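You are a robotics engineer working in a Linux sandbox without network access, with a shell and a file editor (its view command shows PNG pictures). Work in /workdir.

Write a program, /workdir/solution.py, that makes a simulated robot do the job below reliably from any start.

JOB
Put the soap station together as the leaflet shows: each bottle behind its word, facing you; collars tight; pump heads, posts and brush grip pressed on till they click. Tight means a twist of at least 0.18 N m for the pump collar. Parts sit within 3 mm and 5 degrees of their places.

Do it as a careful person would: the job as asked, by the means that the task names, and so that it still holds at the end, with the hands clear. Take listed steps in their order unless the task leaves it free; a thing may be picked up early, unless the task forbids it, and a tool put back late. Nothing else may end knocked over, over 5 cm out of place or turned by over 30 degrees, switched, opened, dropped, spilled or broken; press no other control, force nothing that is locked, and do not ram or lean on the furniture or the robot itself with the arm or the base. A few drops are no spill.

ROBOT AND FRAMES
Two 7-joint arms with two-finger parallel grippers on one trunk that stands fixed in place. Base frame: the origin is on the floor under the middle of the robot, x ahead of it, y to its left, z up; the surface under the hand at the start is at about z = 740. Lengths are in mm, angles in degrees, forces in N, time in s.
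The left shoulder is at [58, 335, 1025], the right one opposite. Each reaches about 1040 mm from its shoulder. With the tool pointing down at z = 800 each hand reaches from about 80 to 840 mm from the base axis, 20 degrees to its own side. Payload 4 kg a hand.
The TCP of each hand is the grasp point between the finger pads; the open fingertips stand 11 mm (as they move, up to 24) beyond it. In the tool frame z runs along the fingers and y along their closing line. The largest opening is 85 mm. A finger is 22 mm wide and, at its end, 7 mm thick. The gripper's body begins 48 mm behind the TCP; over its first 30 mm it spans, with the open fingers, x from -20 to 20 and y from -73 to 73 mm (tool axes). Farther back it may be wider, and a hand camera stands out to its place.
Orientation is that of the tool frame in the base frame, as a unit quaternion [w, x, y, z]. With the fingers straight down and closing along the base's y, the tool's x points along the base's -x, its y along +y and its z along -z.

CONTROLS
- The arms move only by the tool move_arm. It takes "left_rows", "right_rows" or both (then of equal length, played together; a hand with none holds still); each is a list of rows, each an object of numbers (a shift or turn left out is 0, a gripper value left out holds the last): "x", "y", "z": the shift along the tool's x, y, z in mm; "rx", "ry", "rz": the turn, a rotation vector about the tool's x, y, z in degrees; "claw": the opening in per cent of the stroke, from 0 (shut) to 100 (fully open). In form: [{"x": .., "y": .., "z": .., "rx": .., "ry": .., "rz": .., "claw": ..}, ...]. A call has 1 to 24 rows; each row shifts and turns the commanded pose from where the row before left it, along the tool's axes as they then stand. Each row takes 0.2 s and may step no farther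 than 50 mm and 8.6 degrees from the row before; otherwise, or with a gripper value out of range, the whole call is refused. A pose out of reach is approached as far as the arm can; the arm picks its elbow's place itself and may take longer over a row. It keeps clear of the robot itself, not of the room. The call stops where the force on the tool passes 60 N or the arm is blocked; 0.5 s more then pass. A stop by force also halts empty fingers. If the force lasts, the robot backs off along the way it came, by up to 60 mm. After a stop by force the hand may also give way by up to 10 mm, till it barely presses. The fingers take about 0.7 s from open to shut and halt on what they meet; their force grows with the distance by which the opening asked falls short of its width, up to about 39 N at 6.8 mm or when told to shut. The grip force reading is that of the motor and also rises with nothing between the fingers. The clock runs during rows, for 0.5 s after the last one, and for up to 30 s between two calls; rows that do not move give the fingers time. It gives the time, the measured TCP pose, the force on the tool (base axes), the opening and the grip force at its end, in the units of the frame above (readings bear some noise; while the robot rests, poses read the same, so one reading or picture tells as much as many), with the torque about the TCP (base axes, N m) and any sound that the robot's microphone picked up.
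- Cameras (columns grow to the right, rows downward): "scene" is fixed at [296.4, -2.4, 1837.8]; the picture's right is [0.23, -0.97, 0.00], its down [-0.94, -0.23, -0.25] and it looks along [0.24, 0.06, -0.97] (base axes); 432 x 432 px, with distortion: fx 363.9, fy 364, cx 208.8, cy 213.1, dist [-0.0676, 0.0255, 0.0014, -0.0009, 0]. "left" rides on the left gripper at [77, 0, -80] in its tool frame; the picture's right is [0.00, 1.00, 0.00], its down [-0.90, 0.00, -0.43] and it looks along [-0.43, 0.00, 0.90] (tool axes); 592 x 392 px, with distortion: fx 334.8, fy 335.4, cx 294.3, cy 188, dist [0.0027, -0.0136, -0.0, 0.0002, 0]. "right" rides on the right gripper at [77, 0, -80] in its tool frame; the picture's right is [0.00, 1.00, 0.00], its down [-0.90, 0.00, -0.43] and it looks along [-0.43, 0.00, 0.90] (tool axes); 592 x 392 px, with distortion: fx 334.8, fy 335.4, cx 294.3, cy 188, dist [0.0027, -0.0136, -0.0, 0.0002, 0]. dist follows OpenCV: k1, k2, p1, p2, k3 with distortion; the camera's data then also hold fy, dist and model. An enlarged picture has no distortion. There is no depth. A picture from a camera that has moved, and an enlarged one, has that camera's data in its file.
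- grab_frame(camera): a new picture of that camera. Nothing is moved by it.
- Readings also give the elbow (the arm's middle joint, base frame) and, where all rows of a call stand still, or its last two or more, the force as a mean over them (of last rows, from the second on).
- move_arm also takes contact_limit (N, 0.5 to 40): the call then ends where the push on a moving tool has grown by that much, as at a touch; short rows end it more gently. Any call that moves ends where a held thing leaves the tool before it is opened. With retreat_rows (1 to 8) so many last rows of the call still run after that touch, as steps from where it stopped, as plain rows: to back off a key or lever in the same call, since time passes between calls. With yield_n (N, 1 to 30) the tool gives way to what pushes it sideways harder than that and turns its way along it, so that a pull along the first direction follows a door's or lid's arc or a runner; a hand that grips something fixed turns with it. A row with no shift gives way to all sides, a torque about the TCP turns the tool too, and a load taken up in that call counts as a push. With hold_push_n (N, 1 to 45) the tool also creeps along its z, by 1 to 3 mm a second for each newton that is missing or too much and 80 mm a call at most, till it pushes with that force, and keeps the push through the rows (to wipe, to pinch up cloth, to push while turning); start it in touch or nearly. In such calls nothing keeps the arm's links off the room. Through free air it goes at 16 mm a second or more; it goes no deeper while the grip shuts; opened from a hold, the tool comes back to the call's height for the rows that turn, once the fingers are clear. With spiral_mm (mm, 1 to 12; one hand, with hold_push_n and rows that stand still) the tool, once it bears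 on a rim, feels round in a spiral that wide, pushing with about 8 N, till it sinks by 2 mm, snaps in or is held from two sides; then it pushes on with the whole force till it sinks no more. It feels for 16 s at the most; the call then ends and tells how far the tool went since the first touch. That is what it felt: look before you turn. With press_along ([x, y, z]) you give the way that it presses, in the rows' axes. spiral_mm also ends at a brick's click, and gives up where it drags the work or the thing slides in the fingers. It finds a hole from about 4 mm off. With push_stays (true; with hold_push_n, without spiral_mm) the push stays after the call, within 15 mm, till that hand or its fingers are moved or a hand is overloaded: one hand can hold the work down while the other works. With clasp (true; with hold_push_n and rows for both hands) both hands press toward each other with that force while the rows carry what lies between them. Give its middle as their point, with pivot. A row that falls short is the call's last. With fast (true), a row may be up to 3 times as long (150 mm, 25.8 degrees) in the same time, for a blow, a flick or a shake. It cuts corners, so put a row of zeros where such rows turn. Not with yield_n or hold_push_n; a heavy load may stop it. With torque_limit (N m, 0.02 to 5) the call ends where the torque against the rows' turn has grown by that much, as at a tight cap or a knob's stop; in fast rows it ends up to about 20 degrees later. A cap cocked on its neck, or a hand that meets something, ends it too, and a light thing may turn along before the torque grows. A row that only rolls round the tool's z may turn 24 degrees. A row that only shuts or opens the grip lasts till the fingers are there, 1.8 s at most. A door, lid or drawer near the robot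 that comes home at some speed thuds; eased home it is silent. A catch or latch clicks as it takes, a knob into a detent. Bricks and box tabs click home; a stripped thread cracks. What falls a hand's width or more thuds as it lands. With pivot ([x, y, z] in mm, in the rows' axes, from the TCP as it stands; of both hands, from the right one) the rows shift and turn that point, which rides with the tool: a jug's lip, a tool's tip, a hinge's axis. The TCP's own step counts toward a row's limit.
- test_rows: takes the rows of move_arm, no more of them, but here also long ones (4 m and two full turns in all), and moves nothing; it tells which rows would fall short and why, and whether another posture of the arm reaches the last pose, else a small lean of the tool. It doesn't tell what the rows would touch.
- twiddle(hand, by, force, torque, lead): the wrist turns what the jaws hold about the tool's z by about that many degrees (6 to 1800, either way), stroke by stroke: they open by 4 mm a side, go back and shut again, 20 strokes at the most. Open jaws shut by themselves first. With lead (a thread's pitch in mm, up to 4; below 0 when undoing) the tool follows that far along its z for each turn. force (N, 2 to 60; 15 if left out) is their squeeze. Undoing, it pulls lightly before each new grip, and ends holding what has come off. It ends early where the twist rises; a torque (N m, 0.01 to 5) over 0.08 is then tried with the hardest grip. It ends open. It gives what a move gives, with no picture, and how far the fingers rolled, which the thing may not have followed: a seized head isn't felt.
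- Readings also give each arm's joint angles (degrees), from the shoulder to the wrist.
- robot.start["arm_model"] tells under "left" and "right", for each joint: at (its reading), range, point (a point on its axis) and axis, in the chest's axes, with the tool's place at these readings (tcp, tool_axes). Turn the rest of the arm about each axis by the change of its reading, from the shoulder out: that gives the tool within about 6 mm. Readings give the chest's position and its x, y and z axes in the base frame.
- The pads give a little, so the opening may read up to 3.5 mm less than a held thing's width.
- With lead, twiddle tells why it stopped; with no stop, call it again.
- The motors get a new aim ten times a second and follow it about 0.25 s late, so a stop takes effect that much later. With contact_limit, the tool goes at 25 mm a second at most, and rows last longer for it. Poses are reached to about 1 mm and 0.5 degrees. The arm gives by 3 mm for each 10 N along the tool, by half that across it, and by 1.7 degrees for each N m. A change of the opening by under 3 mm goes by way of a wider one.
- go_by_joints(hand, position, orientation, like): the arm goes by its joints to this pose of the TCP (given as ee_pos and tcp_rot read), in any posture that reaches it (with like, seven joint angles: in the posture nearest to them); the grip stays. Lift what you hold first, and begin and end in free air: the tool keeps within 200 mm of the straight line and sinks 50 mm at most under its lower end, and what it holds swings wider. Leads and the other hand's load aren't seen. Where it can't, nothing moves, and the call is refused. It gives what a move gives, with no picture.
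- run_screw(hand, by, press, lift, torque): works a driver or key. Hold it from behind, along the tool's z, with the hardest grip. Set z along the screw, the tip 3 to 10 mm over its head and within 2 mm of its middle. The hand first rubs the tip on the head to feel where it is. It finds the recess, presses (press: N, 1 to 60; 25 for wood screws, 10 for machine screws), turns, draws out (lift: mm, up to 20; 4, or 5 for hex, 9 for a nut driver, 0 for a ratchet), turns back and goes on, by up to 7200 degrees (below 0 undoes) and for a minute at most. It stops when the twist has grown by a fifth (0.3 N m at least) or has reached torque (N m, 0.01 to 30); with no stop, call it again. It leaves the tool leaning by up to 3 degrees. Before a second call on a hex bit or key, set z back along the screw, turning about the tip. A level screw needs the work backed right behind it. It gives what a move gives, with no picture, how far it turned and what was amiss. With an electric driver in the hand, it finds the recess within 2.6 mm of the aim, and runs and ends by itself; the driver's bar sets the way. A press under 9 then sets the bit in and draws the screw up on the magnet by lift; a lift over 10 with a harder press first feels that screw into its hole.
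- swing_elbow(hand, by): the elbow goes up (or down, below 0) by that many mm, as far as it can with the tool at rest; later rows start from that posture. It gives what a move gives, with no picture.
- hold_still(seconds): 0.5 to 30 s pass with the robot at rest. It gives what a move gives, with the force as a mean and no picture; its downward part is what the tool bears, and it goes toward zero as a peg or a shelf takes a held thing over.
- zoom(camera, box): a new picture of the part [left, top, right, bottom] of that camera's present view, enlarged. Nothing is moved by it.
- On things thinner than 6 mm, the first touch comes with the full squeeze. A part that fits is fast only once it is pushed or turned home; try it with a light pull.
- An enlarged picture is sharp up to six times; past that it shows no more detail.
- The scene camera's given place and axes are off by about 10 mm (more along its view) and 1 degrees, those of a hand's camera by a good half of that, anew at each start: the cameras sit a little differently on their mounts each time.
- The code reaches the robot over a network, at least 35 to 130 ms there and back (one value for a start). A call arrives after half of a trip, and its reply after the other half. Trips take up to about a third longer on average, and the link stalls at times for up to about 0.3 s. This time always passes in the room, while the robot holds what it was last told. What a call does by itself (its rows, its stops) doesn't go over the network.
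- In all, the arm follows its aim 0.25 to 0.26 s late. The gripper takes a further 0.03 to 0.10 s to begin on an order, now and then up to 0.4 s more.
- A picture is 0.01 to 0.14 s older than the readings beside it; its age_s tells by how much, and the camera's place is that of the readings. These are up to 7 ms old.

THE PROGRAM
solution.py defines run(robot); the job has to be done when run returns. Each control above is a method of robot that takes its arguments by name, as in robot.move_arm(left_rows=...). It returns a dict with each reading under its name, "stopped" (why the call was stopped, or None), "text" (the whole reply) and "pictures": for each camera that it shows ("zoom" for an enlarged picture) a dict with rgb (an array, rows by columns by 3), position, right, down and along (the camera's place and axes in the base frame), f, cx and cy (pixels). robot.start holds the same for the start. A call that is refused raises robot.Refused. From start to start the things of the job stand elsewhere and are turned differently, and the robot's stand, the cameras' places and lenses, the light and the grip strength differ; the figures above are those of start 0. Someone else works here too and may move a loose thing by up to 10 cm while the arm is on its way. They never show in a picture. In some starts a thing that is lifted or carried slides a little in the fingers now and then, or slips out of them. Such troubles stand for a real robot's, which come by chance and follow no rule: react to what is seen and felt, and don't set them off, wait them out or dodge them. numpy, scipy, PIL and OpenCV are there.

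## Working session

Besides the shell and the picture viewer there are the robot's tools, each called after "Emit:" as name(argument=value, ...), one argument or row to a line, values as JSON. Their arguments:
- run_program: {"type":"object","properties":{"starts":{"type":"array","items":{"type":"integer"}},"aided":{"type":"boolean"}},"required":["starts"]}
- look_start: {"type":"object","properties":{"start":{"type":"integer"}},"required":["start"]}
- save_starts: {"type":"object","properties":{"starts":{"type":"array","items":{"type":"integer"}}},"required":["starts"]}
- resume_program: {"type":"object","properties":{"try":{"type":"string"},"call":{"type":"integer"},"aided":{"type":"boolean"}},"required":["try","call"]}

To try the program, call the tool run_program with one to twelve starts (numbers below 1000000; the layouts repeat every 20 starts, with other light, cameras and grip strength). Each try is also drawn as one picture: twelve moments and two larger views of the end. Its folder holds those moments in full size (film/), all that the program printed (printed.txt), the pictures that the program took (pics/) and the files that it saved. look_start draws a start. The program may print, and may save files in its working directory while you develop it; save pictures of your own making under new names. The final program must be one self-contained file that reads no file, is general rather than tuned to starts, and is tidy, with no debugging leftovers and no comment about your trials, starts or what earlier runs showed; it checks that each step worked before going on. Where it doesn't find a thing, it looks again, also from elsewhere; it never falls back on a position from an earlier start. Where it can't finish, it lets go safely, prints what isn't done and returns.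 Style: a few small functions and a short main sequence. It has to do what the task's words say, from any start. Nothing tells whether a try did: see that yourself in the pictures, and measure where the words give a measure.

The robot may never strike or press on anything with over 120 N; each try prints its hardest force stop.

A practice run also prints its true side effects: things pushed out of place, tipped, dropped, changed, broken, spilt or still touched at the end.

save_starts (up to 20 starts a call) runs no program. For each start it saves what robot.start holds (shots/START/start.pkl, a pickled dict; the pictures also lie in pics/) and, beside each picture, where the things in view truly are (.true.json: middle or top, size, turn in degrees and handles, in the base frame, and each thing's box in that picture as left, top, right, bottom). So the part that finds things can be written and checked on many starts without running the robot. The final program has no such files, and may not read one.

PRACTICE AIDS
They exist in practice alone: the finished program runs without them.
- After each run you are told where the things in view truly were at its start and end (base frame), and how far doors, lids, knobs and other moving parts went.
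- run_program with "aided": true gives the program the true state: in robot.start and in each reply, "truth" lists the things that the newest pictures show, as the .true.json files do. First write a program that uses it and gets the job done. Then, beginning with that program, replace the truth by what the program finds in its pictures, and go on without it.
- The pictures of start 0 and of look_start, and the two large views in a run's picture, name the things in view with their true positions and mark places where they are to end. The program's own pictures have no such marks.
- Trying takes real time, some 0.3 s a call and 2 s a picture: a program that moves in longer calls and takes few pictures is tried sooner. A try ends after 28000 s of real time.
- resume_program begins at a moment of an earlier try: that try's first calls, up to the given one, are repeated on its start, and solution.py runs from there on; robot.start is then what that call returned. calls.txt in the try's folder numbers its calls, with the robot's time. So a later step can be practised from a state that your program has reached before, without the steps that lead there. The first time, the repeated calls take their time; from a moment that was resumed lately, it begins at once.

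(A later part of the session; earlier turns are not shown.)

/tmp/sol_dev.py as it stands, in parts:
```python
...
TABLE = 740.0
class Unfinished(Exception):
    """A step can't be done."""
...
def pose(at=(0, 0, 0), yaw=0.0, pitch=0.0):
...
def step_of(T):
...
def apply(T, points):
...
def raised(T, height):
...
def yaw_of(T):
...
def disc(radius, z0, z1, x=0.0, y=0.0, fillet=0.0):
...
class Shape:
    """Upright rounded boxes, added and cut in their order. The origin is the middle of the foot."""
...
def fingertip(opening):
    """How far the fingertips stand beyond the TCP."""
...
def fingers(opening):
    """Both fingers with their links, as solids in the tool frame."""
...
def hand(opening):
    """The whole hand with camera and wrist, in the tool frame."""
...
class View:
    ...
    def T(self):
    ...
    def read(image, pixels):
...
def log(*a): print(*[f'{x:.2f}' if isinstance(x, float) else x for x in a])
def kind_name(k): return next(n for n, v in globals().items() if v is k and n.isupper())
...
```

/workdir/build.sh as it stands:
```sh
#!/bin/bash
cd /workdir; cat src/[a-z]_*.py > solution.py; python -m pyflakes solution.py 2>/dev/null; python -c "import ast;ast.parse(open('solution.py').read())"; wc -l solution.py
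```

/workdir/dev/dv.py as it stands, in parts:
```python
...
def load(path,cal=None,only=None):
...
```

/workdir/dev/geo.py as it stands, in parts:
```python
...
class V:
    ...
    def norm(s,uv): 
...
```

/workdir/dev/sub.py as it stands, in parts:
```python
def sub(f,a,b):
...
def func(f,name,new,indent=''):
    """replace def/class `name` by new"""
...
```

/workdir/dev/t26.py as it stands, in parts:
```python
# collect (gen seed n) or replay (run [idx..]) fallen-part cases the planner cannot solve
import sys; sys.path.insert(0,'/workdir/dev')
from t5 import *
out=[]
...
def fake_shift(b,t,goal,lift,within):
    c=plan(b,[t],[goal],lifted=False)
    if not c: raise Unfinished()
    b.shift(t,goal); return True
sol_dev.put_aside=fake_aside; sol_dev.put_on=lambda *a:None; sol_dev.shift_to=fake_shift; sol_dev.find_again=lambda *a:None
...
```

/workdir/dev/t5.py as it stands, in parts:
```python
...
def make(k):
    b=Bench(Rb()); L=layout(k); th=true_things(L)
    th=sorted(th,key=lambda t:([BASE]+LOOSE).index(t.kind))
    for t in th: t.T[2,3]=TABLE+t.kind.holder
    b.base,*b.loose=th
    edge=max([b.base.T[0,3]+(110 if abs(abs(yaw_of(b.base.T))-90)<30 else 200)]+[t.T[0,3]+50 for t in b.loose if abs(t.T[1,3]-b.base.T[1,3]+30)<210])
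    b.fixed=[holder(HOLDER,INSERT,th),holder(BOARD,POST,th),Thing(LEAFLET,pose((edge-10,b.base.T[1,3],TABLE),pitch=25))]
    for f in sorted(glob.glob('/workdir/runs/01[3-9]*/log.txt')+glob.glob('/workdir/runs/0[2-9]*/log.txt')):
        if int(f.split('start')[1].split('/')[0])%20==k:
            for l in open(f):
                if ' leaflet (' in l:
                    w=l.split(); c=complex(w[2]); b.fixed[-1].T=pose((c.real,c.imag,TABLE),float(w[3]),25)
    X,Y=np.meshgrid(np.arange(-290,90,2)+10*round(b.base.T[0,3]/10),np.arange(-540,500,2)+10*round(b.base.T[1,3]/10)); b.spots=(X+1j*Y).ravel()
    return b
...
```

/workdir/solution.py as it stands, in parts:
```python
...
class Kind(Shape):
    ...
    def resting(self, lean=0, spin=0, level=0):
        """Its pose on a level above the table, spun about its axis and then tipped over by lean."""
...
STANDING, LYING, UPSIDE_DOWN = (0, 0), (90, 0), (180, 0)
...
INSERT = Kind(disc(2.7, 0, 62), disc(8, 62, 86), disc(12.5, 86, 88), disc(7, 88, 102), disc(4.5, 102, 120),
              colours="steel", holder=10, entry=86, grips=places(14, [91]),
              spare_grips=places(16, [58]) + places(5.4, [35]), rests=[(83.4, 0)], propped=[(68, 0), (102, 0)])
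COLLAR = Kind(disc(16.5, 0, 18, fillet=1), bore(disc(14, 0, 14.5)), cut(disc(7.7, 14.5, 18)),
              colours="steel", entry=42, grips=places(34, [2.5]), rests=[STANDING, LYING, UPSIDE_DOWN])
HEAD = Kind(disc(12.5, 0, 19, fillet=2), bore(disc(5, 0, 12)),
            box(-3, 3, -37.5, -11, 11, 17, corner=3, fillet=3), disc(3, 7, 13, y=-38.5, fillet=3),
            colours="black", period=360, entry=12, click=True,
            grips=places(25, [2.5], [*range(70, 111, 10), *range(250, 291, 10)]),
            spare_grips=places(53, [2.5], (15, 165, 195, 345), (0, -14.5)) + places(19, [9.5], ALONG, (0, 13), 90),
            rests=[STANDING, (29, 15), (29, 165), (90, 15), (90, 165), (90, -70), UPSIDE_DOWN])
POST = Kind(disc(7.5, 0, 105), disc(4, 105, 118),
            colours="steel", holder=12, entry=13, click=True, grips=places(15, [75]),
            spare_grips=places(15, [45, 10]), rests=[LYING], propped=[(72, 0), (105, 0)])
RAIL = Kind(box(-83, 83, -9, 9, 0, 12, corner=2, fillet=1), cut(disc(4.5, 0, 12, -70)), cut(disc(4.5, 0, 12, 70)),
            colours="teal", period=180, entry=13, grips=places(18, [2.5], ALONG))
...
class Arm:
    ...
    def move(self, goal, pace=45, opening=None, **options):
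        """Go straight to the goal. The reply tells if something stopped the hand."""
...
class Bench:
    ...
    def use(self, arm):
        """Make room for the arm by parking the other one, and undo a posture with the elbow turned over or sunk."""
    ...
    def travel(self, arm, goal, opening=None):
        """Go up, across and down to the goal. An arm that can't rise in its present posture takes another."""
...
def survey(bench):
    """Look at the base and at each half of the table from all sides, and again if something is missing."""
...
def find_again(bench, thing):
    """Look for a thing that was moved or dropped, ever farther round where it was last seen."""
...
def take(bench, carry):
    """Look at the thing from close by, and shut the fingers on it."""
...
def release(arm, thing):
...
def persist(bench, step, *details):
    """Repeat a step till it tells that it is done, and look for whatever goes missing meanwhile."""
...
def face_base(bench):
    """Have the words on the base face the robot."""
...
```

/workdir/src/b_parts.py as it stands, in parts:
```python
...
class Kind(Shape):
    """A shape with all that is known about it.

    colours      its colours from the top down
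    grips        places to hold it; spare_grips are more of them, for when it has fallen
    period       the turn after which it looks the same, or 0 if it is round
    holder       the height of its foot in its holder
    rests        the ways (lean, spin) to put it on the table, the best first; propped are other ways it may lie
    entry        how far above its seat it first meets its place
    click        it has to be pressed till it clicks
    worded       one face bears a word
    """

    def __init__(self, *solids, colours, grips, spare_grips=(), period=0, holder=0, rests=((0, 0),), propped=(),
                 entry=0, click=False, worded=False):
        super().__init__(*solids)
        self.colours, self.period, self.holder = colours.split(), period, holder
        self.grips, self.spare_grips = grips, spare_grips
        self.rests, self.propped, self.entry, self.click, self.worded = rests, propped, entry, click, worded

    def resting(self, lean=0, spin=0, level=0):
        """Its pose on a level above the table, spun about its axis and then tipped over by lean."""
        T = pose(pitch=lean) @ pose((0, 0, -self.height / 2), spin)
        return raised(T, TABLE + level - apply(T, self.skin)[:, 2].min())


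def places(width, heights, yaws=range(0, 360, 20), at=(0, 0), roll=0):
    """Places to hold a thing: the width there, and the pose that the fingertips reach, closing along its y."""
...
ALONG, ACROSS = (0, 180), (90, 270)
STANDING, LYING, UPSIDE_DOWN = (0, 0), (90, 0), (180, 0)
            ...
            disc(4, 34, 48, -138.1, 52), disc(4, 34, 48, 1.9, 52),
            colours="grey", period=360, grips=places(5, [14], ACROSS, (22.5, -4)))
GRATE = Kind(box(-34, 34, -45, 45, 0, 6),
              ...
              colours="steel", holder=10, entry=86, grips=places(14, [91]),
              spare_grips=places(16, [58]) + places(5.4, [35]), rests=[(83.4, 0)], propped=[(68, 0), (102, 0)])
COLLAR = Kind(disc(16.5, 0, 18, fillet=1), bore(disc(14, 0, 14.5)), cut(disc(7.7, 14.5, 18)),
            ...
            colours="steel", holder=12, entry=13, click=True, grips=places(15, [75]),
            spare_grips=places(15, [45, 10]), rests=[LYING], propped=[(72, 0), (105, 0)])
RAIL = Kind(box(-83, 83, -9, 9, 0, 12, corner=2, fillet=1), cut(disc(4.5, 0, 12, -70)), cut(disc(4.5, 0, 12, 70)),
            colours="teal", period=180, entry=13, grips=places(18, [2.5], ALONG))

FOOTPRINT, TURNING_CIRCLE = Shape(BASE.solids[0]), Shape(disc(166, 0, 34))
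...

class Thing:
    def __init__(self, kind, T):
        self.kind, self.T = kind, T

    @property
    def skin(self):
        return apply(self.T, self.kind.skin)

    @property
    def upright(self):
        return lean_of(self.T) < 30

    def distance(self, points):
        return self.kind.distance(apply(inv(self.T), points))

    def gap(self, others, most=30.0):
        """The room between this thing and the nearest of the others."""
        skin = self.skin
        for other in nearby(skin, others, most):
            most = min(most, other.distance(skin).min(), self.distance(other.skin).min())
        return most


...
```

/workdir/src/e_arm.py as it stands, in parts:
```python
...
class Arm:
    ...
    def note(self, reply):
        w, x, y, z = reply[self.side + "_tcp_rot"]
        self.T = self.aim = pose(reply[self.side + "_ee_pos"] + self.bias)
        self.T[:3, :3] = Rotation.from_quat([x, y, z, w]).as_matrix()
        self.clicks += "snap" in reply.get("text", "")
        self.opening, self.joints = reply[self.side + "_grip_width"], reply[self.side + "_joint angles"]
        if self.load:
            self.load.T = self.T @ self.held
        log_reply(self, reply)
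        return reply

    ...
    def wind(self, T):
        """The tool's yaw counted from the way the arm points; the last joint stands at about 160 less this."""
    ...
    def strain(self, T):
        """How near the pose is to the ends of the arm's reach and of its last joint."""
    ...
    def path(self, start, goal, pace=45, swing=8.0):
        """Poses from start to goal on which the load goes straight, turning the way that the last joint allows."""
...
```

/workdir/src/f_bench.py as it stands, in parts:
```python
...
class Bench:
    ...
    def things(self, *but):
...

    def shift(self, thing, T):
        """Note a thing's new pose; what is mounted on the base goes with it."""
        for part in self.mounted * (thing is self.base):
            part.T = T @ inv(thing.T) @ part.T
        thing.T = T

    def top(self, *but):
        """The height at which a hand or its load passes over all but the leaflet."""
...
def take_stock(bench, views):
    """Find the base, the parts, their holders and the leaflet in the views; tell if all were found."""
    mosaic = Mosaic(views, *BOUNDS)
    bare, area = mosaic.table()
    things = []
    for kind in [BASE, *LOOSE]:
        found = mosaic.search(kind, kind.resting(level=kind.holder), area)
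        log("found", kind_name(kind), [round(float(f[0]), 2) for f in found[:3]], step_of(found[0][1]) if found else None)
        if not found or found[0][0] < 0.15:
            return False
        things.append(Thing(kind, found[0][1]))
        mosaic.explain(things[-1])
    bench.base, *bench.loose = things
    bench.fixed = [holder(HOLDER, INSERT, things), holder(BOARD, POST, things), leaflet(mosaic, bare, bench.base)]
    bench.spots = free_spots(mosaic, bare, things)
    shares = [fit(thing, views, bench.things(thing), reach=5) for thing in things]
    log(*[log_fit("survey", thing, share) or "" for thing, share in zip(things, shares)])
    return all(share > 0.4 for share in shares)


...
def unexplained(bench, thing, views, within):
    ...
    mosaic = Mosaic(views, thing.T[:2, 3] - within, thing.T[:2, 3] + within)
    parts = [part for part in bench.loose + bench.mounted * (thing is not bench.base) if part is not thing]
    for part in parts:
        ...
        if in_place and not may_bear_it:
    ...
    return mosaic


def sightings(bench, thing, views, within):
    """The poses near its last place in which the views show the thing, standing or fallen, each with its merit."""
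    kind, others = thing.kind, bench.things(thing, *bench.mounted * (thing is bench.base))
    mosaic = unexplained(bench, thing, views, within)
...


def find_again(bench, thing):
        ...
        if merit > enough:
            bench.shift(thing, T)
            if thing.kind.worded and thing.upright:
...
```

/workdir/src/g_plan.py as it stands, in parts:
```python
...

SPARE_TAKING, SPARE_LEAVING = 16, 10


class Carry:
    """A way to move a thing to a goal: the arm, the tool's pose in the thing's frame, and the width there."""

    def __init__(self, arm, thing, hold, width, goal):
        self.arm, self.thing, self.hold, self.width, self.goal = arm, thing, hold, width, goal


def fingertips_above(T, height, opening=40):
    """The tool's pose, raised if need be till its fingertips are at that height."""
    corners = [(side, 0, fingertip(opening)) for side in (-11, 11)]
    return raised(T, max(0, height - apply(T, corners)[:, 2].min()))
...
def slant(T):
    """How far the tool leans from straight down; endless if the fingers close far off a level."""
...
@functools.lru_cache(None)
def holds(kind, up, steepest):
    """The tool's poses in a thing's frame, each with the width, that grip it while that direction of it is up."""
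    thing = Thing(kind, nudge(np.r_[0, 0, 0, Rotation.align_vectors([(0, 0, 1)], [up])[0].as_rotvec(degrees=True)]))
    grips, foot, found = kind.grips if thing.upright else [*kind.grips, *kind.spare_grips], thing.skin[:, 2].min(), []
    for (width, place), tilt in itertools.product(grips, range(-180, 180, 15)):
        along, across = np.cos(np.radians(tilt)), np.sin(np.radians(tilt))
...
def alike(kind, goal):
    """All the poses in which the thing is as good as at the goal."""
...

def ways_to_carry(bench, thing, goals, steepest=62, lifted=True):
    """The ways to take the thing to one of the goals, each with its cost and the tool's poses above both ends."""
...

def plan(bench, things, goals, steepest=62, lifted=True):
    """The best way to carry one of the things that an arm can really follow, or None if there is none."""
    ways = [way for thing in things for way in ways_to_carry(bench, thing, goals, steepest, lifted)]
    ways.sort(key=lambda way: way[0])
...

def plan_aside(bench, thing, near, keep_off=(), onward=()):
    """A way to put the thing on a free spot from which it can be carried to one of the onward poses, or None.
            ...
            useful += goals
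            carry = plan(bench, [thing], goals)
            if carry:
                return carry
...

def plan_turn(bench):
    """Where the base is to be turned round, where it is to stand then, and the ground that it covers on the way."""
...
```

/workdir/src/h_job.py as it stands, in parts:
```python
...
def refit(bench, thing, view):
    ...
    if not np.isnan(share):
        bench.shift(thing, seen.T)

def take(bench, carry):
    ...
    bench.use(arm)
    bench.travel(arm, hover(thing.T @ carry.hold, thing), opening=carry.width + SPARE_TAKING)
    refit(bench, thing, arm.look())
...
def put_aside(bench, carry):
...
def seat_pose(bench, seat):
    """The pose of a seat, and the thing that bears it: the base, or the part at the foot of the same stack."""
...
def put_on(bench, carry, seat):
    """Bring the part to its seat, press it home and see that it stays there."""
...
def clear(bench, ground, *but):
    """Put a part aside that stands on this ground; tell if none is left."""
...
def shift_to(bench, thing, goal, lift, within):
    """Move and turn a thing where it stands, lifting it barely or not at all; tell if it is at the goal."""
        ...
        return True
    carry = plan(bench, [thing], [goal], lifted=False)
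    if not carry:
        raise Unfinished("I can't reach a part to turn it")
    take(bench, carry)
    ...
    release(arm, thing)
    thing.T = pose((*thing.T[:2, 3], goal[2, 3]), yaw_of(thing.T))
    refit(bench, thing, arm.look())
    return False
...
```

```bash
cd /workdir; cat > /tmp/p.py <<'E'
import sys; sys.path.insert(0,'/workdir/dev')
from sub import *
f='b_parts.py'
sub(f,'''    grips        places to hold it; spare_grips are more of them, for when it has fallen
''','''    grips        places to hold it; spare_grips are more for when it has fallen, end_grips for when it is hemmed in
''')
sub(f,'''    def __init__(self, *solids, colours, grips, spare_grips=(), period=0, holder=0, rests=((0, 0),), propped=(),
                 entry=0, click=False, worded=False):''','''    def __init__(self, *solids, colours, grips, spare_grips=(), end_grips=(), period=0, holder=0, rests=((0, 0),),
                 propped=(), entry=0, click=False, worded=False):''')
sub(f,"self.grips, self.spare_grips = grips, spare_grips","self.grips, self.spare_grips, self.end_grips = grips, list(spare_grips), list(end_grips)")
sub(f,'''colours="grey", period=360, grips=places(5, [14], ACROSS, (22.5, -4)))''','''colours="grey", period=360, grips=places(5, [14], ACROSS, (22.5, -4)),
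            end_grips=places(5, [21], ALONG, (-16, -62.6)))''')
sub(f,'''              spare_grips=places(16, [58]) + places(5.4, [35]), rests=[(83.4, 0)], propped=[(68, 0), (102, 0)])''',
'''              spare_grips=places(16, [58]) + places(5.4, [35]), end_grips=places(9, [104]) + places(5.4, [15, -2]),
              rests=[(83.4, 0)], propped=[(68, 0), (102, 0)])''')
sub(f,'''            spare_grips=places(15, [45, 10]), rests=[LYING], propped=[(72, 0), (105, 0)])''',
'''            spare_grips=places(15, [45, 10]), end_grips=places(15, [86, -7]) + places(8, [105]),
            rests=[LYING], propped=[(72, 0), (105, 0)])''')
sub(f,'''            colours="teal", period=180, entry=13, grips=places(18, [2.5], ALONG))''',
'''            colours="teal", period=180, entry=13, grips=places(18, [2.5], ALONG),
            end_grips=[grip for x in (-70, -35, 35, 70) for grip in places(18, [2.5], ALONG, (x, 0))])''')
sub(f,'''class Thing:
    def __init__(self, kind, T):
        self.kind, self.T = kind, T
''','''class Thing:
    """A shape in a pose. Its riders are the things that are mounted on it."""

    def __init__(self, kind, T):
        self.kind, self.T, self.riders = kind, T, []

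    def shift(self, T):
        for rider in self.riders:
            rider.T = T @ inv(self.T) @ rider.T
        self.T = T
''')
f='e_arm.py'
sub(f,'''        if self.load:
            self.load.T = self.T @ self.held
        log_reply''','''        if self.load:
            self.load.shift(self.T @ self.held)
        log_reply''')
sub(f,"                self.load.T = self.T @ self.held","                self.load.shift(self.T @ self.held)")
f='f_bench.py'
sub(f,'''    def shift(self, thing, T):
        """Note a thing's new pose; what is mounted on the base goes with it."""
        for part in self.mounted * (thing is self.base):
            part.T = T @ inv(thing.T) @ part.T
        thing.T = T

''','')
sub(f,"    bench.base, *bench.loose = things\n","    bench.base, *bench.loose = things\n    bench.mounted = bench.base.riders\n")
sub(f,"bench.loose + bench.mounted * (thing is not bench.base) if part is not thing]","bench.loose + bench.mounted if part not in (thing, *thing.riders)]")
sub(f,"*bench.mounted * (thing is bench.base))","*thing.riders)")
sub(f,"bench.shift(thing, T)","thing.shift(T)")
f='g_plan.py'
sub(f,"SPARE_TAKING, SPARE_LEAVING = 16, 10","SPARE_TAKING, SPARE_CRAMPED, SPARE_LEAVING = 16, 7, 10")
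func(f,'Carry','''
class Carry:
    """A way to move a thing to a goal.

    hold is the tool's pose in the thing's frame, width the thing's width there, opening that of the coming fingers.
    """

    def __init__(self, arm, thing, hold, width, opening, goal):
        self.arm, self.thing, self.hold, self.width, self.opening, self.goal = arm, thing, hold, width, opening, goal
''')
sub(f,"def holds(kind, up, steepest):","def holds(kind, up, steepest, cramped):")
sub(f,"    grips, foot, found = kind.grips if thing.upright else [*kind.grips, *kind.spare_grips], thing.skin[:, 2].min(), []\n",
"    grips = kind.grips + kind.spare_grips * (not thing.upright) + kind.end_grips * cramped\n    foot, found = thing.skin[:, 2].min(), []\n")
func(f,'ways_to_carry','''
def ways_to_carry(bench, thing, goals, steepest=62, lifted=True, cramped=False):
    """The ways to take the thing to one of the goals, each with its cost and the tool's poses above both ends."""
    top, spare, known = bench.top(thing), SPARE_CRAMPED if cramped else SPARE_TAKING, {}

    def cramp(T, opening, *but):
        key = opening, *T.round(2).flat
        if key not in known:
            open_hand = Thing(hand(opening), T)
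            gap = open_hand.gap(bench.things(thing, *but)) if open_hand.skin[:, 2].min() > TABLE + 1 else 0
            known[key] = (4 / gap) ** 2 if gap > 1.5 else np.inf
        return known[key]

    up = tuple(thing.T[2, :3].round(3))
    for (hold, width), arm in itertools.product(holds(thing.kind, up, steepest, cramped), bench.arms):
        start = thing.T @ hold
        if arm.strain(start) == np.inf or cramp(start, width + spare) == np.inf:
            continue
        lever = cramped * norm(apply(hold, (0, 0, fingertip(width))) - thing.kind.middle)
        for goal in goals:
            end = goal @ hold
            high = [raised(T, top + (max(hold[2, 3], 24) if lifted else 24) - T[2, 3]) for T in (start, end)]
            cost = sum(arm.strain(T) for T in (start, end, *high)) / 2 if slant(end) <= steepest else np.inf
            if cost < np.inf and cramp(end, width + SPARE_LEAVING, *thing.riders) < np.inf:
                cost += cramp(start, width + spare) + cramp(end, width + SPARE_LEAVING, *thing.riders) + lever / 15
                cost += (slant(start) ** 2 + slant(end) ** 2) / 1800 + abs(arm.wind(start) - arm.wind(end)) / 600
                yield cost + 0.1 * (arm is not bench.active), Carry(arm, thing, hold, width, width + spare, goal), high
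''')
sub(f,"def plan(bench, things, goals, steepest=62, lifted=True):","def plan(bench, things, goals, steepest=62, lifted=True, cramped=False):")
sub(f,"ways_to_carry(bench, thing, goals, steepest, lifted)]","ways_to_carry(bench, thing, goals, steepest, lifted, cramped)]")
sub(f,"def plan_aside(bench, thing, near, keep_off=(), onward=()):","def plan_aside(bench, thing, near, keep_off=(), onward=(), cramped=False):")
sub(f,"            carry = plan(bench, [thing], goals)\n","            carry = plan(bench, [thing], goals, cramped=cramped)\n")
sub(f,'''def plan_turn(bench):''','''def plan_retreat(bench, part):
    """The pose nearby to which the base is best slid to get it away from a part that lies against it."""
    others = [thing for thing in bench.things(bench.base, *bench.mounted, part)]
    poses = [bench.base.T @ pose(yaw=way) @ pose((40, 0, 0), -way) for way in range(0, 360, 30)]
    poses = [T for T in poses if T[0, 3] < 690 and Thing(FOOTPRINT, T).gap(others) > 4]
    return max([bench.base.T, *poses], key=lambda T: part.gap([Thing(FOOTPRINT, T)], 45))


def plan_turn(bench):''')
f='h_job.py'
sub(f,"bench.shift(thing, seen.T)","thing.shift(seen.T)")
sub(f,"opening=carry.width + SPARE_TAKING)","opening=carry.opening)")
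sub(f,"    carry = plan(bench, [thing], [goal], lifted=False)\n    if not carry:\n        raise Unfinished(\"I can't reach a part to turn it\")",
"    carry = plan(bench, [thing], [goal], lifted=False, cramped=bool(thing.riders))\n    if not carry:\n        raise Unfinished(\"I can't reach a part to shift it\")")
sub(f,"    thing.T = pose((*thing.T[:2, 3], goal[2, 3]), yaw_of(thing.T))\n","    thing.shift(pose((*thing.T[:2, 3], goal[2, 3]), yaw_of(thing.T)))\n")
func(f,'mount','''
def free(bench, part, goals):
    """Put a part down anew so that a hand can bring it to the goals, or else give the hand more room to take it."""
    near = pose((430, goals[0][1, 3] / 2, TABLE))
    surroundings = Thing(Shape(disc(part.kind.span + 40, 0, 99)), pose((*part.skin.mean(0)[:2], TABLE)))
    for cramped in (False, True):
        carry = plan_aside(bench, part, near, onward=goals, cramped=cramped)
        if carry:
            return put_aside(bench, carry)
        if not clear(bench, [surroundings], part):
            return None
    if shift_to(bench, bench.base, plan_retreat(bench, part), 0, 4):
        raise Unfinished("I find no way to take a part")


def mount(bench, kind, seat):
    """Put a part of this kind on its seat, or free one if no hand can bring it in one go; tell if it is on."""
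    parts = [thing for thing in bench.loose if thing.kind is kind]
    goals = alike(kind, seat_pose(bench, seat)[0])
    carry = plan(bench, [thing for thing in parts if thing.upright or kind.holder], goals)
    if not carry:
        free(bench, parts[0], goals)
        return False
    put_on(bench, carry, seat)
    bench.loose.remove(carry.thing)
    bench.mounted.append(carry.thing)
    return True
''')
E
python /tmp/p.py && sed -i 's/    b.base,\*b.loose=th$/    b.base,*b.loose=th; b.mounted=b.base.riders/' dev/t5.py && python - <<'E'
s=open('/workdir/dev/t26.py').read()
s=s.replace('''    c=plan(b,[t],[goal],lifted=False)
    if not c: raise Unfinished()
    b.shift(t,goal); return True''','''    if abs(step_of(inv(goal)@t.T)).max()<within: return True
    c=plan(b,[t],[goal],lifted=False,cramped=bool(t.riders))
    if not c: out.append('noreach'); raise Unfinished()
    out.append(str((goal-t.T)[:2,3].round())); t.shift(goal); return False''')
open('/workdir/dev/t26.py','w').write(s)
E
(timeout 570 python dev/t26.py run 0 2 > /tmp/p1.txt 2>&1 &) ; timeout 570 python dev/t26.py run 1 2 > /tmp/p2.txt 2>&1; while pgrep -f t26.py >/dev/null; do sleep 2; done; cat /tmp/p1.txt /tmp/p2.txt | sort -n
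```

```text
0 8 HANDS insert 83 [-244.  -53.] {'HEAD': 21, 'HOLDER': 13} 8s HEl0,0>0/0.6 INl21,21>83/3.9 INr38,45>0/2.5
1 0 DISHES collar 90 [-284.  113.] {'HOLDER': 0} 32s FAIL
2 17 right post 90 [ 96. 102.] {'BASE': 16} 10s BAr0,0>0/7.1 [-36.  18.] POr45,45>0/3.1
3 12 right post 90 [215. -39.] {'BOARD': 7} 6s POr0,0>90/4.4 POl45,45>0/2.5
4 5 sponge divider 90 [-33. -99.] {'BASE': 1, 'GRATE': 11} 14s COl0,0>0/0.2 BAl15,15>0/6.2 [36. 18.] DIl0,0>90/0.2 DIr45,45>90/2.5 DIl45,45>0/2.6
5 1 HANDS pump head 180 [-97. -81.] {'BASE': 3, 'GRATE': 14, 'DIVIDER': 10} 171s BAl0,0>0/6.3 [22. 34.] HEl0,0>180/0.2 HEr60,30>90/2.9 HEr45,45>0/2.4 HEr0,0>0/0.3
6 1 sponge divider 90 [  -7. -102.] {'BASE': 1, 'HEAD': 5, 'GRATE': 11} 11s HEl30,30>0/1.9 BAl0,0>0/6.2 [22. 34.] DIr30,60>90/5.3 DIr30,60>0/3.0
7 6 HANDS pump head 180 [19. 84.] {'BASE': 6} 99s BAl15,15>0/6.4 [-35.  19.] HEr45,45>90/4.4 HEl40,45>90/2.3 HEl0,61>29/2.3 HEl0,0>0/0.2
8 8 DISHES insert 83 [-280.  -57.] {'HEAD': 10, 'HOLDER': 3} 7s HEl0,0>0/0.6 INl30,30>83/7.9 INr38,45>0/2.5
9 8 HANDS insert 83 [-273.  -66.] {'HOLDER': 4} 7s HEl0,0>0/0.6 INl22,22>83/2.4 INl38,45>0/2.5
10 6 left post 90 [177.  62.] {'BASE': 15} 3s POr15,15>90/4.1 POl45,45>0/2.5
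11 8 HANDS pump head 90 [-24. -92.] {'BASE': 15, 'GRATE': 22} 105s BAl0,0>0/6.4 [ 1. 40.] HEr0,0>90/1.6 HEr0,61>29/2.3 HEl0,0>0/0.7
12 15 DISHES pump head 180 [129.  80.] {'BASE': 3} 144s BAr0,0>0/6.3 [-40.  -1.] HEl45,45>90/3.4 HEr40,45>90/2.8 HEl0,61>29/2.4 HEl0,0>0/0.4
13 15 brush grip 90 [181.  20.] {'BASE': 8} 54s BAr0,0>0/6.3 [-1. 40.] GRr30,60>0/3.2 GRr0,0>0/0.9
14 12 cloth rail 0 [-108.   90.] {'BASE': 7} 2s RAl0,0>0/5.4 RAl0,0>0/0.2
15 14 brush grip 90 [  5. -91.] {'BASE': 5, 'COLLAR': 2, 'GRATE': 12} 54s COr15,15>0/0.7 GRl30,60>0/8.0 GRl0,0>0/0.7
16 12 left post 90 [-88.  84.] {'BASE': 0} 4s POr15,15>90/5.4 POr45,45>0/2.6
17 5 sponge divider 90 [155. -99.] {'BASE': 3, 'GRIP': 6} 11s RAr15,15>0/0.4 GRr0,0>0/0.1 BAr0,0>0/6.2 [36. 18.] DIr45,45>90/2.4 DIl45,45>0/2.7
18 17 DISHES pump head 90 [  0. -89.] {'BASE': 12, 'GRATE': 19} 41s HEl0,61>29/8.8 HEl15,15>0/0.7
19 15 DISHES insert 83 [-200.  179.] {'HOLDER': 16} 5s COl0,0>0/0.6 INl22,22>83/3.0 INl23,60>0/2.8
20 7 HANDS insert 83 [-194.  -78.] {'BASE': 5, 'HOLDER': 9} 4s BAl15,15>0/6.3 [ 34. -21.] INl23,60>0/2.9
21 8 right post 90 [234. -40.] {'BASE': 23, 'BOARD': 3} 7s POl15,15>90/8.8 POl45,45>0/2.9
22 10 cloth rail 0 [  74. -101.] {'BASE': 8} 2s RAr30,30>0/3.4 RAl0,0>0/0.2
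24 17 HANDS pump head 90 [-15. -97.] {'BASE': 9, 'GRATE': 18, 'DIVIDER': 20} 37s HEr60,60>90/6.4 HEl0,61>29/2.3 HEl15,15>0/0.4
```

```bash
cd /workdir; cat > /tmp/p.py <<'E'
import sys; sys.path.insert(0,'/workdir/dev')
from sub import *
func('g_plan.py','plan_retreat','''
def plan_retreat(bench, part):
    """Where to slide the base to get it away from a part on the table; its present pose if that is of no use."""
    others, on_table = bench.things(bench.base, *bench.mounted, part), part.skin[:, 2].min() < TABLE + 6
    poses = [bench.base.T @ pose(yaw=way) @ pose((40, 0, 0), -way) for way in range(0, 360, 30)]
    poses = [T for T in poses if on_table and T[0, 3] < 690 and Thing(FOOTPRINT, T).gap(others) > 4]
    return max([bench.base.T, *poses], key=lambda T: part.gap([Thing(FOOTPRINT, T)], 45))
''')
E
python /tmp/p.py; cat > dev/xhem.py <<'E'


# practice only: leave parts lying against the base
_rng = np.random.default_rng(int(time.time() * 1000) % 100000)
_holds = holds
def _leave(bench, kind, rest, u, v, yaw):
    t = next(t for t in bench.loose if t.kind is kind)
    side = np.array([np.sign(u), 0, 0]) if abs(u) > 152 else np.array([0, np.sign(v), 0])
    for d in range(0, 120):
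        T = bench.base.T @ pose(np.array([u, v, -TABLE]) + side * d, yaw) @ kind.resting(*rest)
        if Thing(kind, T).gap([Thing(FOOTPRINT, bench.base.T)]) > 3: break
    if Thing(kind, T).gap(bench.things(t)) < 2: return log('SKIP blocked', kind_name(kind))
    for h in (8, 20, 35, 50):
        goals = [raised(T, h) @ pose(yaw=y) for y in range(0, 360, kind.period or 20)]
        c = plan(bench, [t], goals)
        if c: break
    else: return log('SKIP', kind_name(kind))
    take(bench, c); arm = c.arm
    bench.travel(arm, raised(c.goal, 50) @ inv(arm.held)); arm.move(c.goal @ inv(arm.held), 8, contact_limit=4)
    release(arm, t); t.T = T
    log('DROPPED', kind_name(kind), t.T[:3, 3], float(h))
    bench.missing.add(t)
    return True
def assemble(bench, todo):
    global holds
    survey(bench); face_base(bench); r = _rng.uniform
    forced = bench.base.T[0, 3] > 600
    if forced:
        def holds(kind, up, steepest, cramped):
            if kind in (POST, INSERT, RAIL) and _F.get('on') and _F['thing'].T is _F.get('T'):
                plain = {tuple(h.round(1).flat) for h, w in _holds(kind, up, steepest, False)}
                return [(h, w) for h, w in _holds(kind, up, steepest, True) if tuple(h.round(1).flat) not in plain and norm(apply(h, (0, 0, 18)) - kind.middle) > 47] if cramped else _holds(kind, up, steepest, False)
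            return _holds(kind, up, steepest, cramped)
    where = {"sponge divider": [(LYING, r(-60, 100), -66, r(-8, 8))] * (not forced),
             "HANDS insert": [((83.4, 0), r(-120, -60), s, r(-15, 15) + y) for s in (-66, 66) for y in (0, 180)],
             "HANDS collar": [(LYING, r(-120, -20), s, y) for s in (-66, 66) for y in (0, 180)] * (not forced),
             "left post": [(LYING, r(-100, -20), -66, r(-4, 4) + y) for y in (0, 180)],
             "right post": [(LYING, r(60, 130), s, r(-14, 14) + y) for s in (66, -66) for y in (0, 180)],
             "cloth rail": [(STANDING, r(-100, 0), -66, r(-6, 6)), (STANDING, r(0, 100), -66, r(-6, 6))]}
    for name, kind, seat in list(todo):
        log("STEP", name)
        try:
            try: left = any(_leave(bench, kind, *w) for w in where.get(name, []))
            except Lost as lost: left = False; bench.missing.add(lost.thing)
            if forced and left:
                t = bench.missing.pop(); find_again(bench, t); _F.update(on=1, thing=t, T=t.T)
                c = plan_aside(bench, t, pose((430, 0, TABLE)), onward=alike(kind, seat_pose(bench, seat)[0]), cramped=True); _F.clear()
                if c:
                    log('FORCED', kind_name(kind), apply(c.hold, (0, 0, 18)), c.width)
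                    try: put_aside(bench, c)
                    except Lost as lost: bench.missing.add(lost.thing)
            if forced and name in ("left post", "cloth rail"):
                log('FORCED base'); shift_to(bench, bench.base, plan_retreat(bench, Thing(COLLAR, bench.base.T @ pose((0, 85 if name == "left post" else -85, 0)))), 0, 4)
            persist(bench, mount, kind, seat)
            if kind is HEAD: persist(bench, point_spout, bench.mounted[-1])
            if kind is COLLAR: persist(bench, tighten, bench.mounted[-1])
        except Unfinished as e:
            log('FAILED', name, e); print('FAILED', name, e); break
    todo.clear()
_F = {}
E
./build.sh; cat dev/xhem.py >> solution.py; cat dev/drops.py | head -30
```

```text
1600 solution.py
# summary of drops in a drop-test run
import sys,glob,re,pickle
sys.path.insert(0,'/workdir/dev')
from dv import *
for d in sorted(glob.glob(f'/workdir/runs/{sys.argv[1]}*')):
    L=open(d+'/log.txt').read().split('\n'); P=[r for r in records(d+'/snaps.pk') if 'pic' in r]
    print('==',d[-8:])
    for i,l in enumerate(L):
        if 'DROPPED' in l or 'left the tool' in l and 'DROPPED' not in L[i+2]+L[i+1]+L[i+3]:
            t=float(l.split()[0]); end=next((m for m in L[i:] if ' STEP ' in m or 'FAILED' in m or ' cpu ' in m),L[-2]); t1=float(end.split()[0])
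            kn=next(m for m in L[i:] if 'LOST' in m).split()[2]; k=getattr(sol_dev,kn)
            tr={(tuple(x['centre']),x['tilt']) for p in [p for p in P if t<=p['t']<=t1][:3] for x in p['truth'] or [] if NAMES.get(x['name']) is k}
            seg=[m for m in L[i:] if m and m.split()[0].isdigit() and float(m.split()[0])<=t1]
            print(re.sub(' +',' ',l)[:58],'->',[(tuple(int(v) for v in c),a) for c,a in tr][:2],f'{t1-t:.0f}s', 'plans',sum('PLAN' in m for m in seg),'lost',sum('LOST' in m for m in seg),'FAIL' if 'FAILED' in end else 'ok')
```

Emit:
run_program(
  starts=[566,567,561,568,572,578],
  aided=true,
)

```text
start 566: the program ran to its end; ended at 1127 s after 544 calls; force stops 0; side effects: none; picture: runs/035_start566/film.png
truly, at the start (base frame, mm): soap station base middle [618.0, 54.0, 764.0], turned -88.0 degrees; white soap bottle middle [443.0, 435.0, 795.0], turned -173.0 degrees; pump insert middle [664.0, 331.0, 810.0], turned 105.0 degrees; teal soap bottle middle [550.0, 279.0, 795.0], turned -48.0 degrees; pump insert middle [680.0, 273.0, 810.0], turned 105.0 degrees; sponge divider middle [678.0, -209.0, 783.0], turned -78.0 degrees; sponge grate middle [485.0, -381.0, 754.0], turned 135.0 degrees; brush head middle [509.0, -217.0, 762.0], turned -124.0 degrees; cloth rail middle [446.0, 14.0, 746.0], turned 46.0 degrees; pump collar middle [466.0, 172.0, 749.0], turned -99.0 degrees; pump head middle [487.0, 351.0, 749.0], turned -97.0 degrees; rail post middle [691.0, -268.0, 811.0], turned 102.0 degrees; pump collar middle [408.0, 148.0, 749.0], turned 131.0 degrees; pump head middle [737.0, -25.0, 749.0], turned -178.0 degrees; rail post middle [701.0, -320.0, 811.0], turned 102.0 degrees; brush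 grip middle [740.0, 98.0, 756.0], turned -80.0 degrees
truly, at the end (base frame, mm): soap station base middle [586.0, 68.0, 764.0], turned -88.0 degrees; white soap bottle middle [575.0, 17.0, 807.0], turned -88.0 degrees; pump insert middle [576.0, 16.0, 836.0], turned -68.0 degrees; teal soap bottle middle [577.0, -50.0, 807.0], turned -87.0 degrees; pump insert middle [578.0, -49.0, 836.0], turned 79.0 degrees; sponge divider middle [571.0, 128.0, 783.0], turned -89.0 degrees; sponge grate middle [575.0, 83.0, 766.0], turned 91.0 degrees; brush head middle [572.0, 174.0, 774.0], turned -133.0 degrees; cloth rail middle [446.0, 14.0, 746.0], turned 46.0 degrees; pump collar middle [575.0, 17.0, 858.0], turned -124.0 degrees; pump head middle [563.0, -50.0, 894.0], turned -89.0 degrees; rail post middle [634.0, 208.0, 833.0], turned 133.0 degrees; pump collar middle [577.0, -50.0, 858.0], turned 92.0 degrees; pump head middle [561.0, 16.0, 894.0], turned -89.0 degrees; rail post middle [662.0, -19.0, 748.0], turned 2.0 degrees; brush grip middle [572.0, 174.0, 802.0], turned -107.0 degrees
FAILED right post I find no way to take a part

start 567: the program ran to its end; ended at 1009 s after 500 calls; force stops 0; side effects: none; picture: runs/035_start567/film.png
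truly, at the start (base frame, mm): soap station base middle [613.0, 0.0, 764.0], turned -92.0 degrees; white soap bottle middle [474.0, 321.0, 795.0], turned 24.0 degrees; pump insert middle [607.0, 276.0, 810.0], turned 85.0 degrees; teal soap bottle middle [459.0, 181.0, 795.0], turned 37.0 degrees; pump insert middle [602.0, 216.0, 810.0], turned 85.0 degrees; sponge divider middle [630.0, -293.0, 783.0], turned -97.0 degrees; sponge grate middle [484.0, -427.0, 754.0], turned 165.0 degrees; brush head middle [418.0, -277.0, 762.0], turned -80.0 degrees; cloth rail middle [394.0, -136.0, 746.0], turned 123.0 degrees; pump collar middle [433.0, 84.0, 749.0], turned -167.0 degrees; pump head middle [394.0, 289.0, 749.0], turned 117.0 degrees; rail post middle [623.0, -352.0, 811.0], turned 83.0 degrees; pump collar middle [491.0, -241.0, 749.0], turned 13.0 degrees; pump head middle [341.0, 123.0, 749.0], turned -12.0 degrees; rail post middle [616.0, -405.0, 811.0], turned 83.0 degrees; brush grip middle [352.0, -400.0, 756.0], turned 67.0 degrees
truly, at the end (base frame, mm): soap station base middle [644.0, -18.0, 764.0], turned -91.0 degrees; white soap bottle middle [631.0, -71.0, 807.0], turned -90.0 degrees; teal soap bottle middle [630.0, -137.0, 807.0], turned -91.0 degrees; sponge divider middle [632.0, 42.0, 783.0], turned -91.0 degrees; sponge grate middle [632.0, -4.0, 766.0], turned 89.0 degrees; brush head middle [632.0, 85.0, 774.0], turned -76.0 degrees; cloth rail middle [697.0, 49.0, 885.0], turned 89.0 degrees; pump collar middle [631.0, -71.0, 858.0], turned 169.0 degrees; pump head middle [617.0, -70.0, 894.0], turned -92.0 degrees; rail post middle [699.0, 119.0, 833.0], turned 131.0 degrees; pump collar middle [630.0, -137.0, 858.0], turned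 4.0 degrees; pump head middle [615.0, -137.0, 894.0], turned -92.0 degrees; rail post middle [696.0, -21.0, 833.0], turned -30.0 degrees; brush grip middle [632.0, 85.0, 802.0], turned 41.0 degrees; pizza box lid flap middle [505.0, -753.0, 741.0], turned to 0.0 degrees (shut 90.0, open 0.0); pizza box left lid wing middle [399.0, -861.0, 741.0], turned to 0.0 degrees (shut 90.0, open 0.0)
truly, parts that move: pizza box lid flap turns from 90 (shut) to 0 (open) degrees: 0 at the start, 0 to 0 on the way, 0 at the end; pizza box left lid wing turns from 90 (shut) to 0 (open) degrees: 0 at the start, 0 to 0 on the way, 0 at the end

start 561: the program ran to its end; ended at 1436 s after 687 calls; force stops 0; side effects: none; picture: runs/035_start561/film.png
truly, at the start (base frame, mm): soap station base middle [554.0, 12.0, 764.0], turned -93.0 degrees; white soap bottle middle [353.0, 459.0, 795.0], turned -76.0 degrees; pump insert middle [563.0, 367.0, 810.0], turned 90.0 degrees; teal soap bottle middle [452.0, 297.0, 795.0], turned 45.0 degrees; pump insert middle [563.0, 307.0, 810.0], turned 90.0 degrees; sponge divider middle [510.0, -196.0, 783.0], turned -99.0 degrees; sponge grate middle [463.0, -458.0, 754.0], turned -154.0 degrees; brush head middle [322.0, 6.0, 762.0], turned 82.0 degrees; cloth rail middle [384.0, -98.0, 746.0], turned 161.0 degrees; pump collar middle [691.0, 216.0, 749.0], turned 149.0 degrees; pump head middle [439.0, 97.0, 749.0], turned 133.0 degrees; rail post middle [500.0, -255.0, 811.0], turned 81.0 degrees; pump collar middle [325.0, 322.0, 749.0], turned -130.0 degrees; pump head middle [443.0, 177.0, 749.0], turned 10.0 degrees; rail post middle [491.0, -308.0, 811.0], turned 81.0 degrees; brush grip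 middle [583.0, -388.0, 756.0], turned 50.0 degrees
truly, at the end (base frame, mm): soap station base middle [569.0, 4.0, 764.0], turned -94.0 degrees; white soap bottle middle [552.0, -47.0, 807.0], turned -94.0 degrees; teal soap bottle middle [548.0, -114.0, 807.0], turned -94.0 degrees; pump insert middle [553.0, -47.0, 836.0], turned 80.0 degrees; sponge divider middle [559.0, 64.0, 783.0], turned -94.0 degrees; sponge grate middle [558.0, 19.0, 766.0], turned -93.0 degrees; brush head middle [562.0, 110.0, 774.0], turned 116.0 degrees; cloth rail middle [493.0, 45.0, 746.0], turned -94.0 degrees; pump collar middle [552.0, -47.0, 858.0], turned -36.0 degrees; pump head middle [538.0, -46.0, 894.0], turned -94.0 degrees; rail post middle [631.0, 138.0, 833.0], turned 103.0 degrees; pump collar middle [548.0, -114.0, 858.0], turned 167.0 degrees; pump head middle [533.0, -112.0, 894.0], turned -95.0 degrees; rail post middle [621.0, -2.0, 833.0], turned 61.0 degrees; brush grip middle [562.0, 110.0, 802.0], turned 103.0 degrees; pizza box lid flap middle [455.0, -703.0, 741.0], turned to 0.0 degrees (shut 90.0, open 0.0)
truly, parts that move: pizza box lid flap turns from 90 (shut) to 0 (open) degrees: 0 at the start, 0 to 0 on the way, 0 at the end
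FAILED cloth rail I find no way to take a part

start 568: the program ran to its end; ended at 608 s after 341 calls; force stops 0; side effects: none; picture: runs/035_start568/film.png
truly, at the start (base frame, mm): soap station base middle [555.0, 153.0, 764.0], turned -92.0 degrees; white soap bottle middle [405.0, 545.0, 795.0], turned -125.0 degrees; pump insert middle [565.0, 461.0, 810.0], turned 98.0 degrees; teal soap bottle middle [386.0, 393.0, 795.0], turned -96.0 degrees; pump insert middle [573.0, 402.0, 810.0], turned 98.0 degrees; sponge divider middle [580.0, -62.0, 783.0], turned -103.0 degrees; sponge grate middle [339.0, -339.0, 754.0], turned -77.0 degrees; brush head middle [394.0, -69.0, 762.0], turned 179.0 degrees; cloth rail middle [281.0, -175.0, 746.0], turned 85.0 degrees; pump collar middle [332.0, 293.0, 749.0], turned 37.0 degrees; pump head middle [474.0, 350.0, 749.0], turned 133.0 degrees; rail post middle [567.0, -120.0, 811.0], turned 77.0 degrees; pump collar middle [308.0, -35.0, 749.0], turned -177.0 degrees; pump head middle [398.0, 316.0, 749.0], turned 139.0 degrees; rail post middle [555.0, -172.0, 811.0], turned 77.0 degrees; brush grip middle [342.0, -135.0, 756.0], turned -15.0 degrees
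truly, at the end (base frame, mm): soap station base middle [555.0, 153.0, 764.0], turned -92.0 degrees; white soap bottle middle [541.0, 101.0, 807.0], turned -92.0 degrees; pump insert middle [539.0, 36.0, 836.0], turned 52.0 degrees; teal soap bottle middle [538.0, 36.0, 807.0], turned -92.0 degrees; pump insert middle [484.0, 254.0, 749.0], turned 31.0 degrees; sponge divider middle [545.0, 213.0, 783.0], turned -92.0 degrees; sponge grate middle [542.0, 171.0, 766.0], turned 88.0 degrees; brush head middle [545.0, 258.0, 774.0], turned -133.0 degrees; cloth rail middle [281.0, -175.0, 746.0], turned 85.0 degrees; pump collar middle [332.0, 293.0, 749.0], turned 37.0 degrees; pump head middle [457.0, 446.0, 749.0], turned -167.0 degrees; rail post middle [567.0, -120.0, 811.0], turned 77.0 degrees; pump collar middle [308.0, -35.0, 749.0], turned -177.0 degrees; pump head middle [334.0, 206.0, 749.0], turned 109.0 degrees; rail post middle [555.0, -172.0, 811.0], turned 77.0 degrees; brush grip middle [545.0, 258.0, 802.0], turned 33.0 degrees
truly, parts that move: pizza box lid flap turns from 90 (shut) to 0 (open) degrees: 0 at the start, 0 to 0 on the way, 0 at the end
FAILED HANDS insert I find no way to take a part

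start 572: the program ran to its end; ended at 1150 s after 582 calls; force stops 0; side effects: none; picture: runs/035_start572/film.png
truly, at the start (base frame, mm): soap station base middle [548.0, -39.0, 764.0], turned -94.0 degrees; white soap bottle middle [363.0, 202.0, 795.0], turned -74.0 degrees; pump insert middle [587.0, 258.0, 810.0], turned 74.0 degrees; teal soap bottle middle [467.0, 221.0, 795.0], turned 74.0 degrees; pump insert middle [571.0, 201.0, 810.0], turned 74.0 degrees; sponge divider middle [507.0, -299.0, 783.0], turned -86.0 degrees; sponge grate middle [470.0, -582.0, 754.0], turned -49.0 degrees; brush head middle [353.0, -427.0, 762.0], turned 154.0 degrees; cloth rail middle [417.0, -60.0, 746.0], turned -80.0 degrees; pump collar middle [485.0, 296.0, 749.0], turned 105.0 degrees; pump head middle [338.0, -329.0, 749.0], turned -40.0 degrees; rail post middle [511.0, -358.0, 811.0], turned 94.0 degrees; pump collar middle [349.0, -124.0, 749.0], turned -159.0 degrees; pump head middle [285.0, -17.0, 749.0], turned 48.0 degrees; rail post middle [515.0, -411.0, 811.0], turned 94.0 degrees; brush grip middle [702.0, -367.0, 756.0], turned 167.0 degrees
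truly, at the end (base frame, mm): soap station base middle [513.0, -37.0, 764.0], turned -94.0 degrees; white soap bottle middle [496.0, -88.0, 807.0], turned -93.0 degrees; teal soap bottle middle [493.0, -154.0, 807.0], turned -93.0 degrees; pump collar middle [496.0, -88.0, 858.0], turned 62.0 degrees; pizza box lid flap middle [455.0, -803.0, 741.0], turned to 0.0 degrees (shut 90.0, open 0.0); post holder middle [512.0, -353.0, 753.0], turned -86.0 degrees
truly, parts that move: pizza box lid flap turns from 90 (shut) to 0 (open) degrees: 0 at the start, 0 to 0 on the way, 0 at the end; pizza box lid turns from 90 (shut) to 0 (open) degrees: 0 at the start, 0 to 0 on the way, 0 at the end

start 578: the program ran to its end; ended at 1154 s after 603 calls; force stops 0; side effects: none; picture: runs/035_start578/film.png
truly, at the start (base frame, mm): soap station base middle [472.0, 58.0, 764.0], turned -92.0 degrees; white soap bottle middle [316.0, 440.0, 795.0], turned 86.0 degrees; pump insert middle [519.0, 357.0, 810.0], turned 97.0 degrees; teal soap bottle middle [431.0, 261.0, 795.0], turned -90.0 degrees; pump insert middle [526.0, 297.0, 810.0], turned 97.0 degrees; sponge divider middle [612.0, -191.0, 783.0], turned -125.0 degrees; sponge grate middle [390.0, -402.0, 754.0], turned 36.0 degrees; brush head middle [421.0, -197.0, 762.0], turned -168.0 degrees; cloth rail middle [312.0, -200.0, 746.0], turned 123.0 degrees; pump collar middle [339.0, -82.0, 749.0], turned 52.0 degrees; pump head middle [334.0, 218.0, 749.0], turned 14.0 degrees; rail post middle [578.0, -240.0, 811.0], turned 55.0 degrees; pump collar middle [355.0, 79.0, 749.0], turned 109.0 degrees; pump head middle [425.0, -264.0, 749.0], turned 104.0 degrees; rail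 post middle [548.0, -283.0, 811.0], turned 55.0 degrees; brush grip middle [495.0, -375.0, 756.0], turned -170.0 degrees
truly, at the end (base frame, mm): soap station base middle [538.0, 56.0, 764.0], turned -92.0 degrees; white soap bottle middle [522.0, 5.0, 807.0], turned -92.0 degrees; teal soap bottle middle [520.0, -61.0, 807.0], turned -92.0 degrees; sponge divider middle [527.0, 117.0, 783.0], turned -92.0 degrees; sponge grate middle [524.0, 72.0, 766.0], turned 88.0 degrees; brush head middle [528.0, 162.0, 774.0], turned -140.0 degrees; cloth rail middle [593.0, 121.0, 885.0], turned 87.0 degrees; pump collar middle [522.0, 5.0, 858.0], turned -6.0 degrees; pump head middle [507.0, 6.0, 894.0], turned -93.0 degrees; rail post middle [596.0, 192.0, 833.0], turned 83.0 degrees; pump collar middle [520.0, -61.0, 858.0], turned 29.0 degrees; pump head middle [505.0, -60.0, 894.0], turned -93.0 degrees; rail post middle [590.0, 52.0, 833.0], turned 70.0 degrees; brush grip middle [528.0, 162.0, 802.0], turned -116.0 degrees; pizza box lid flap middle [455.0, -653.0, 741.0], turned to 0.0 degrees (shut 90.0, open 0.0); pizza box left lid wing middle [349.0, -761.0, 741.0], turned to 0.0 degrees (shut 90.0, open 0.0)
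truly, parts that move: pizza box lid flap turns from 90 (shut) to 0 (open) degrees: 0 at the start, 0 to 0 on the way, 0 at the end; pizza box left lid wing turns from 90 (shut) to 0 (open) degrees: 0 at the start, 0 to 0 on the way, 0 at the end
```

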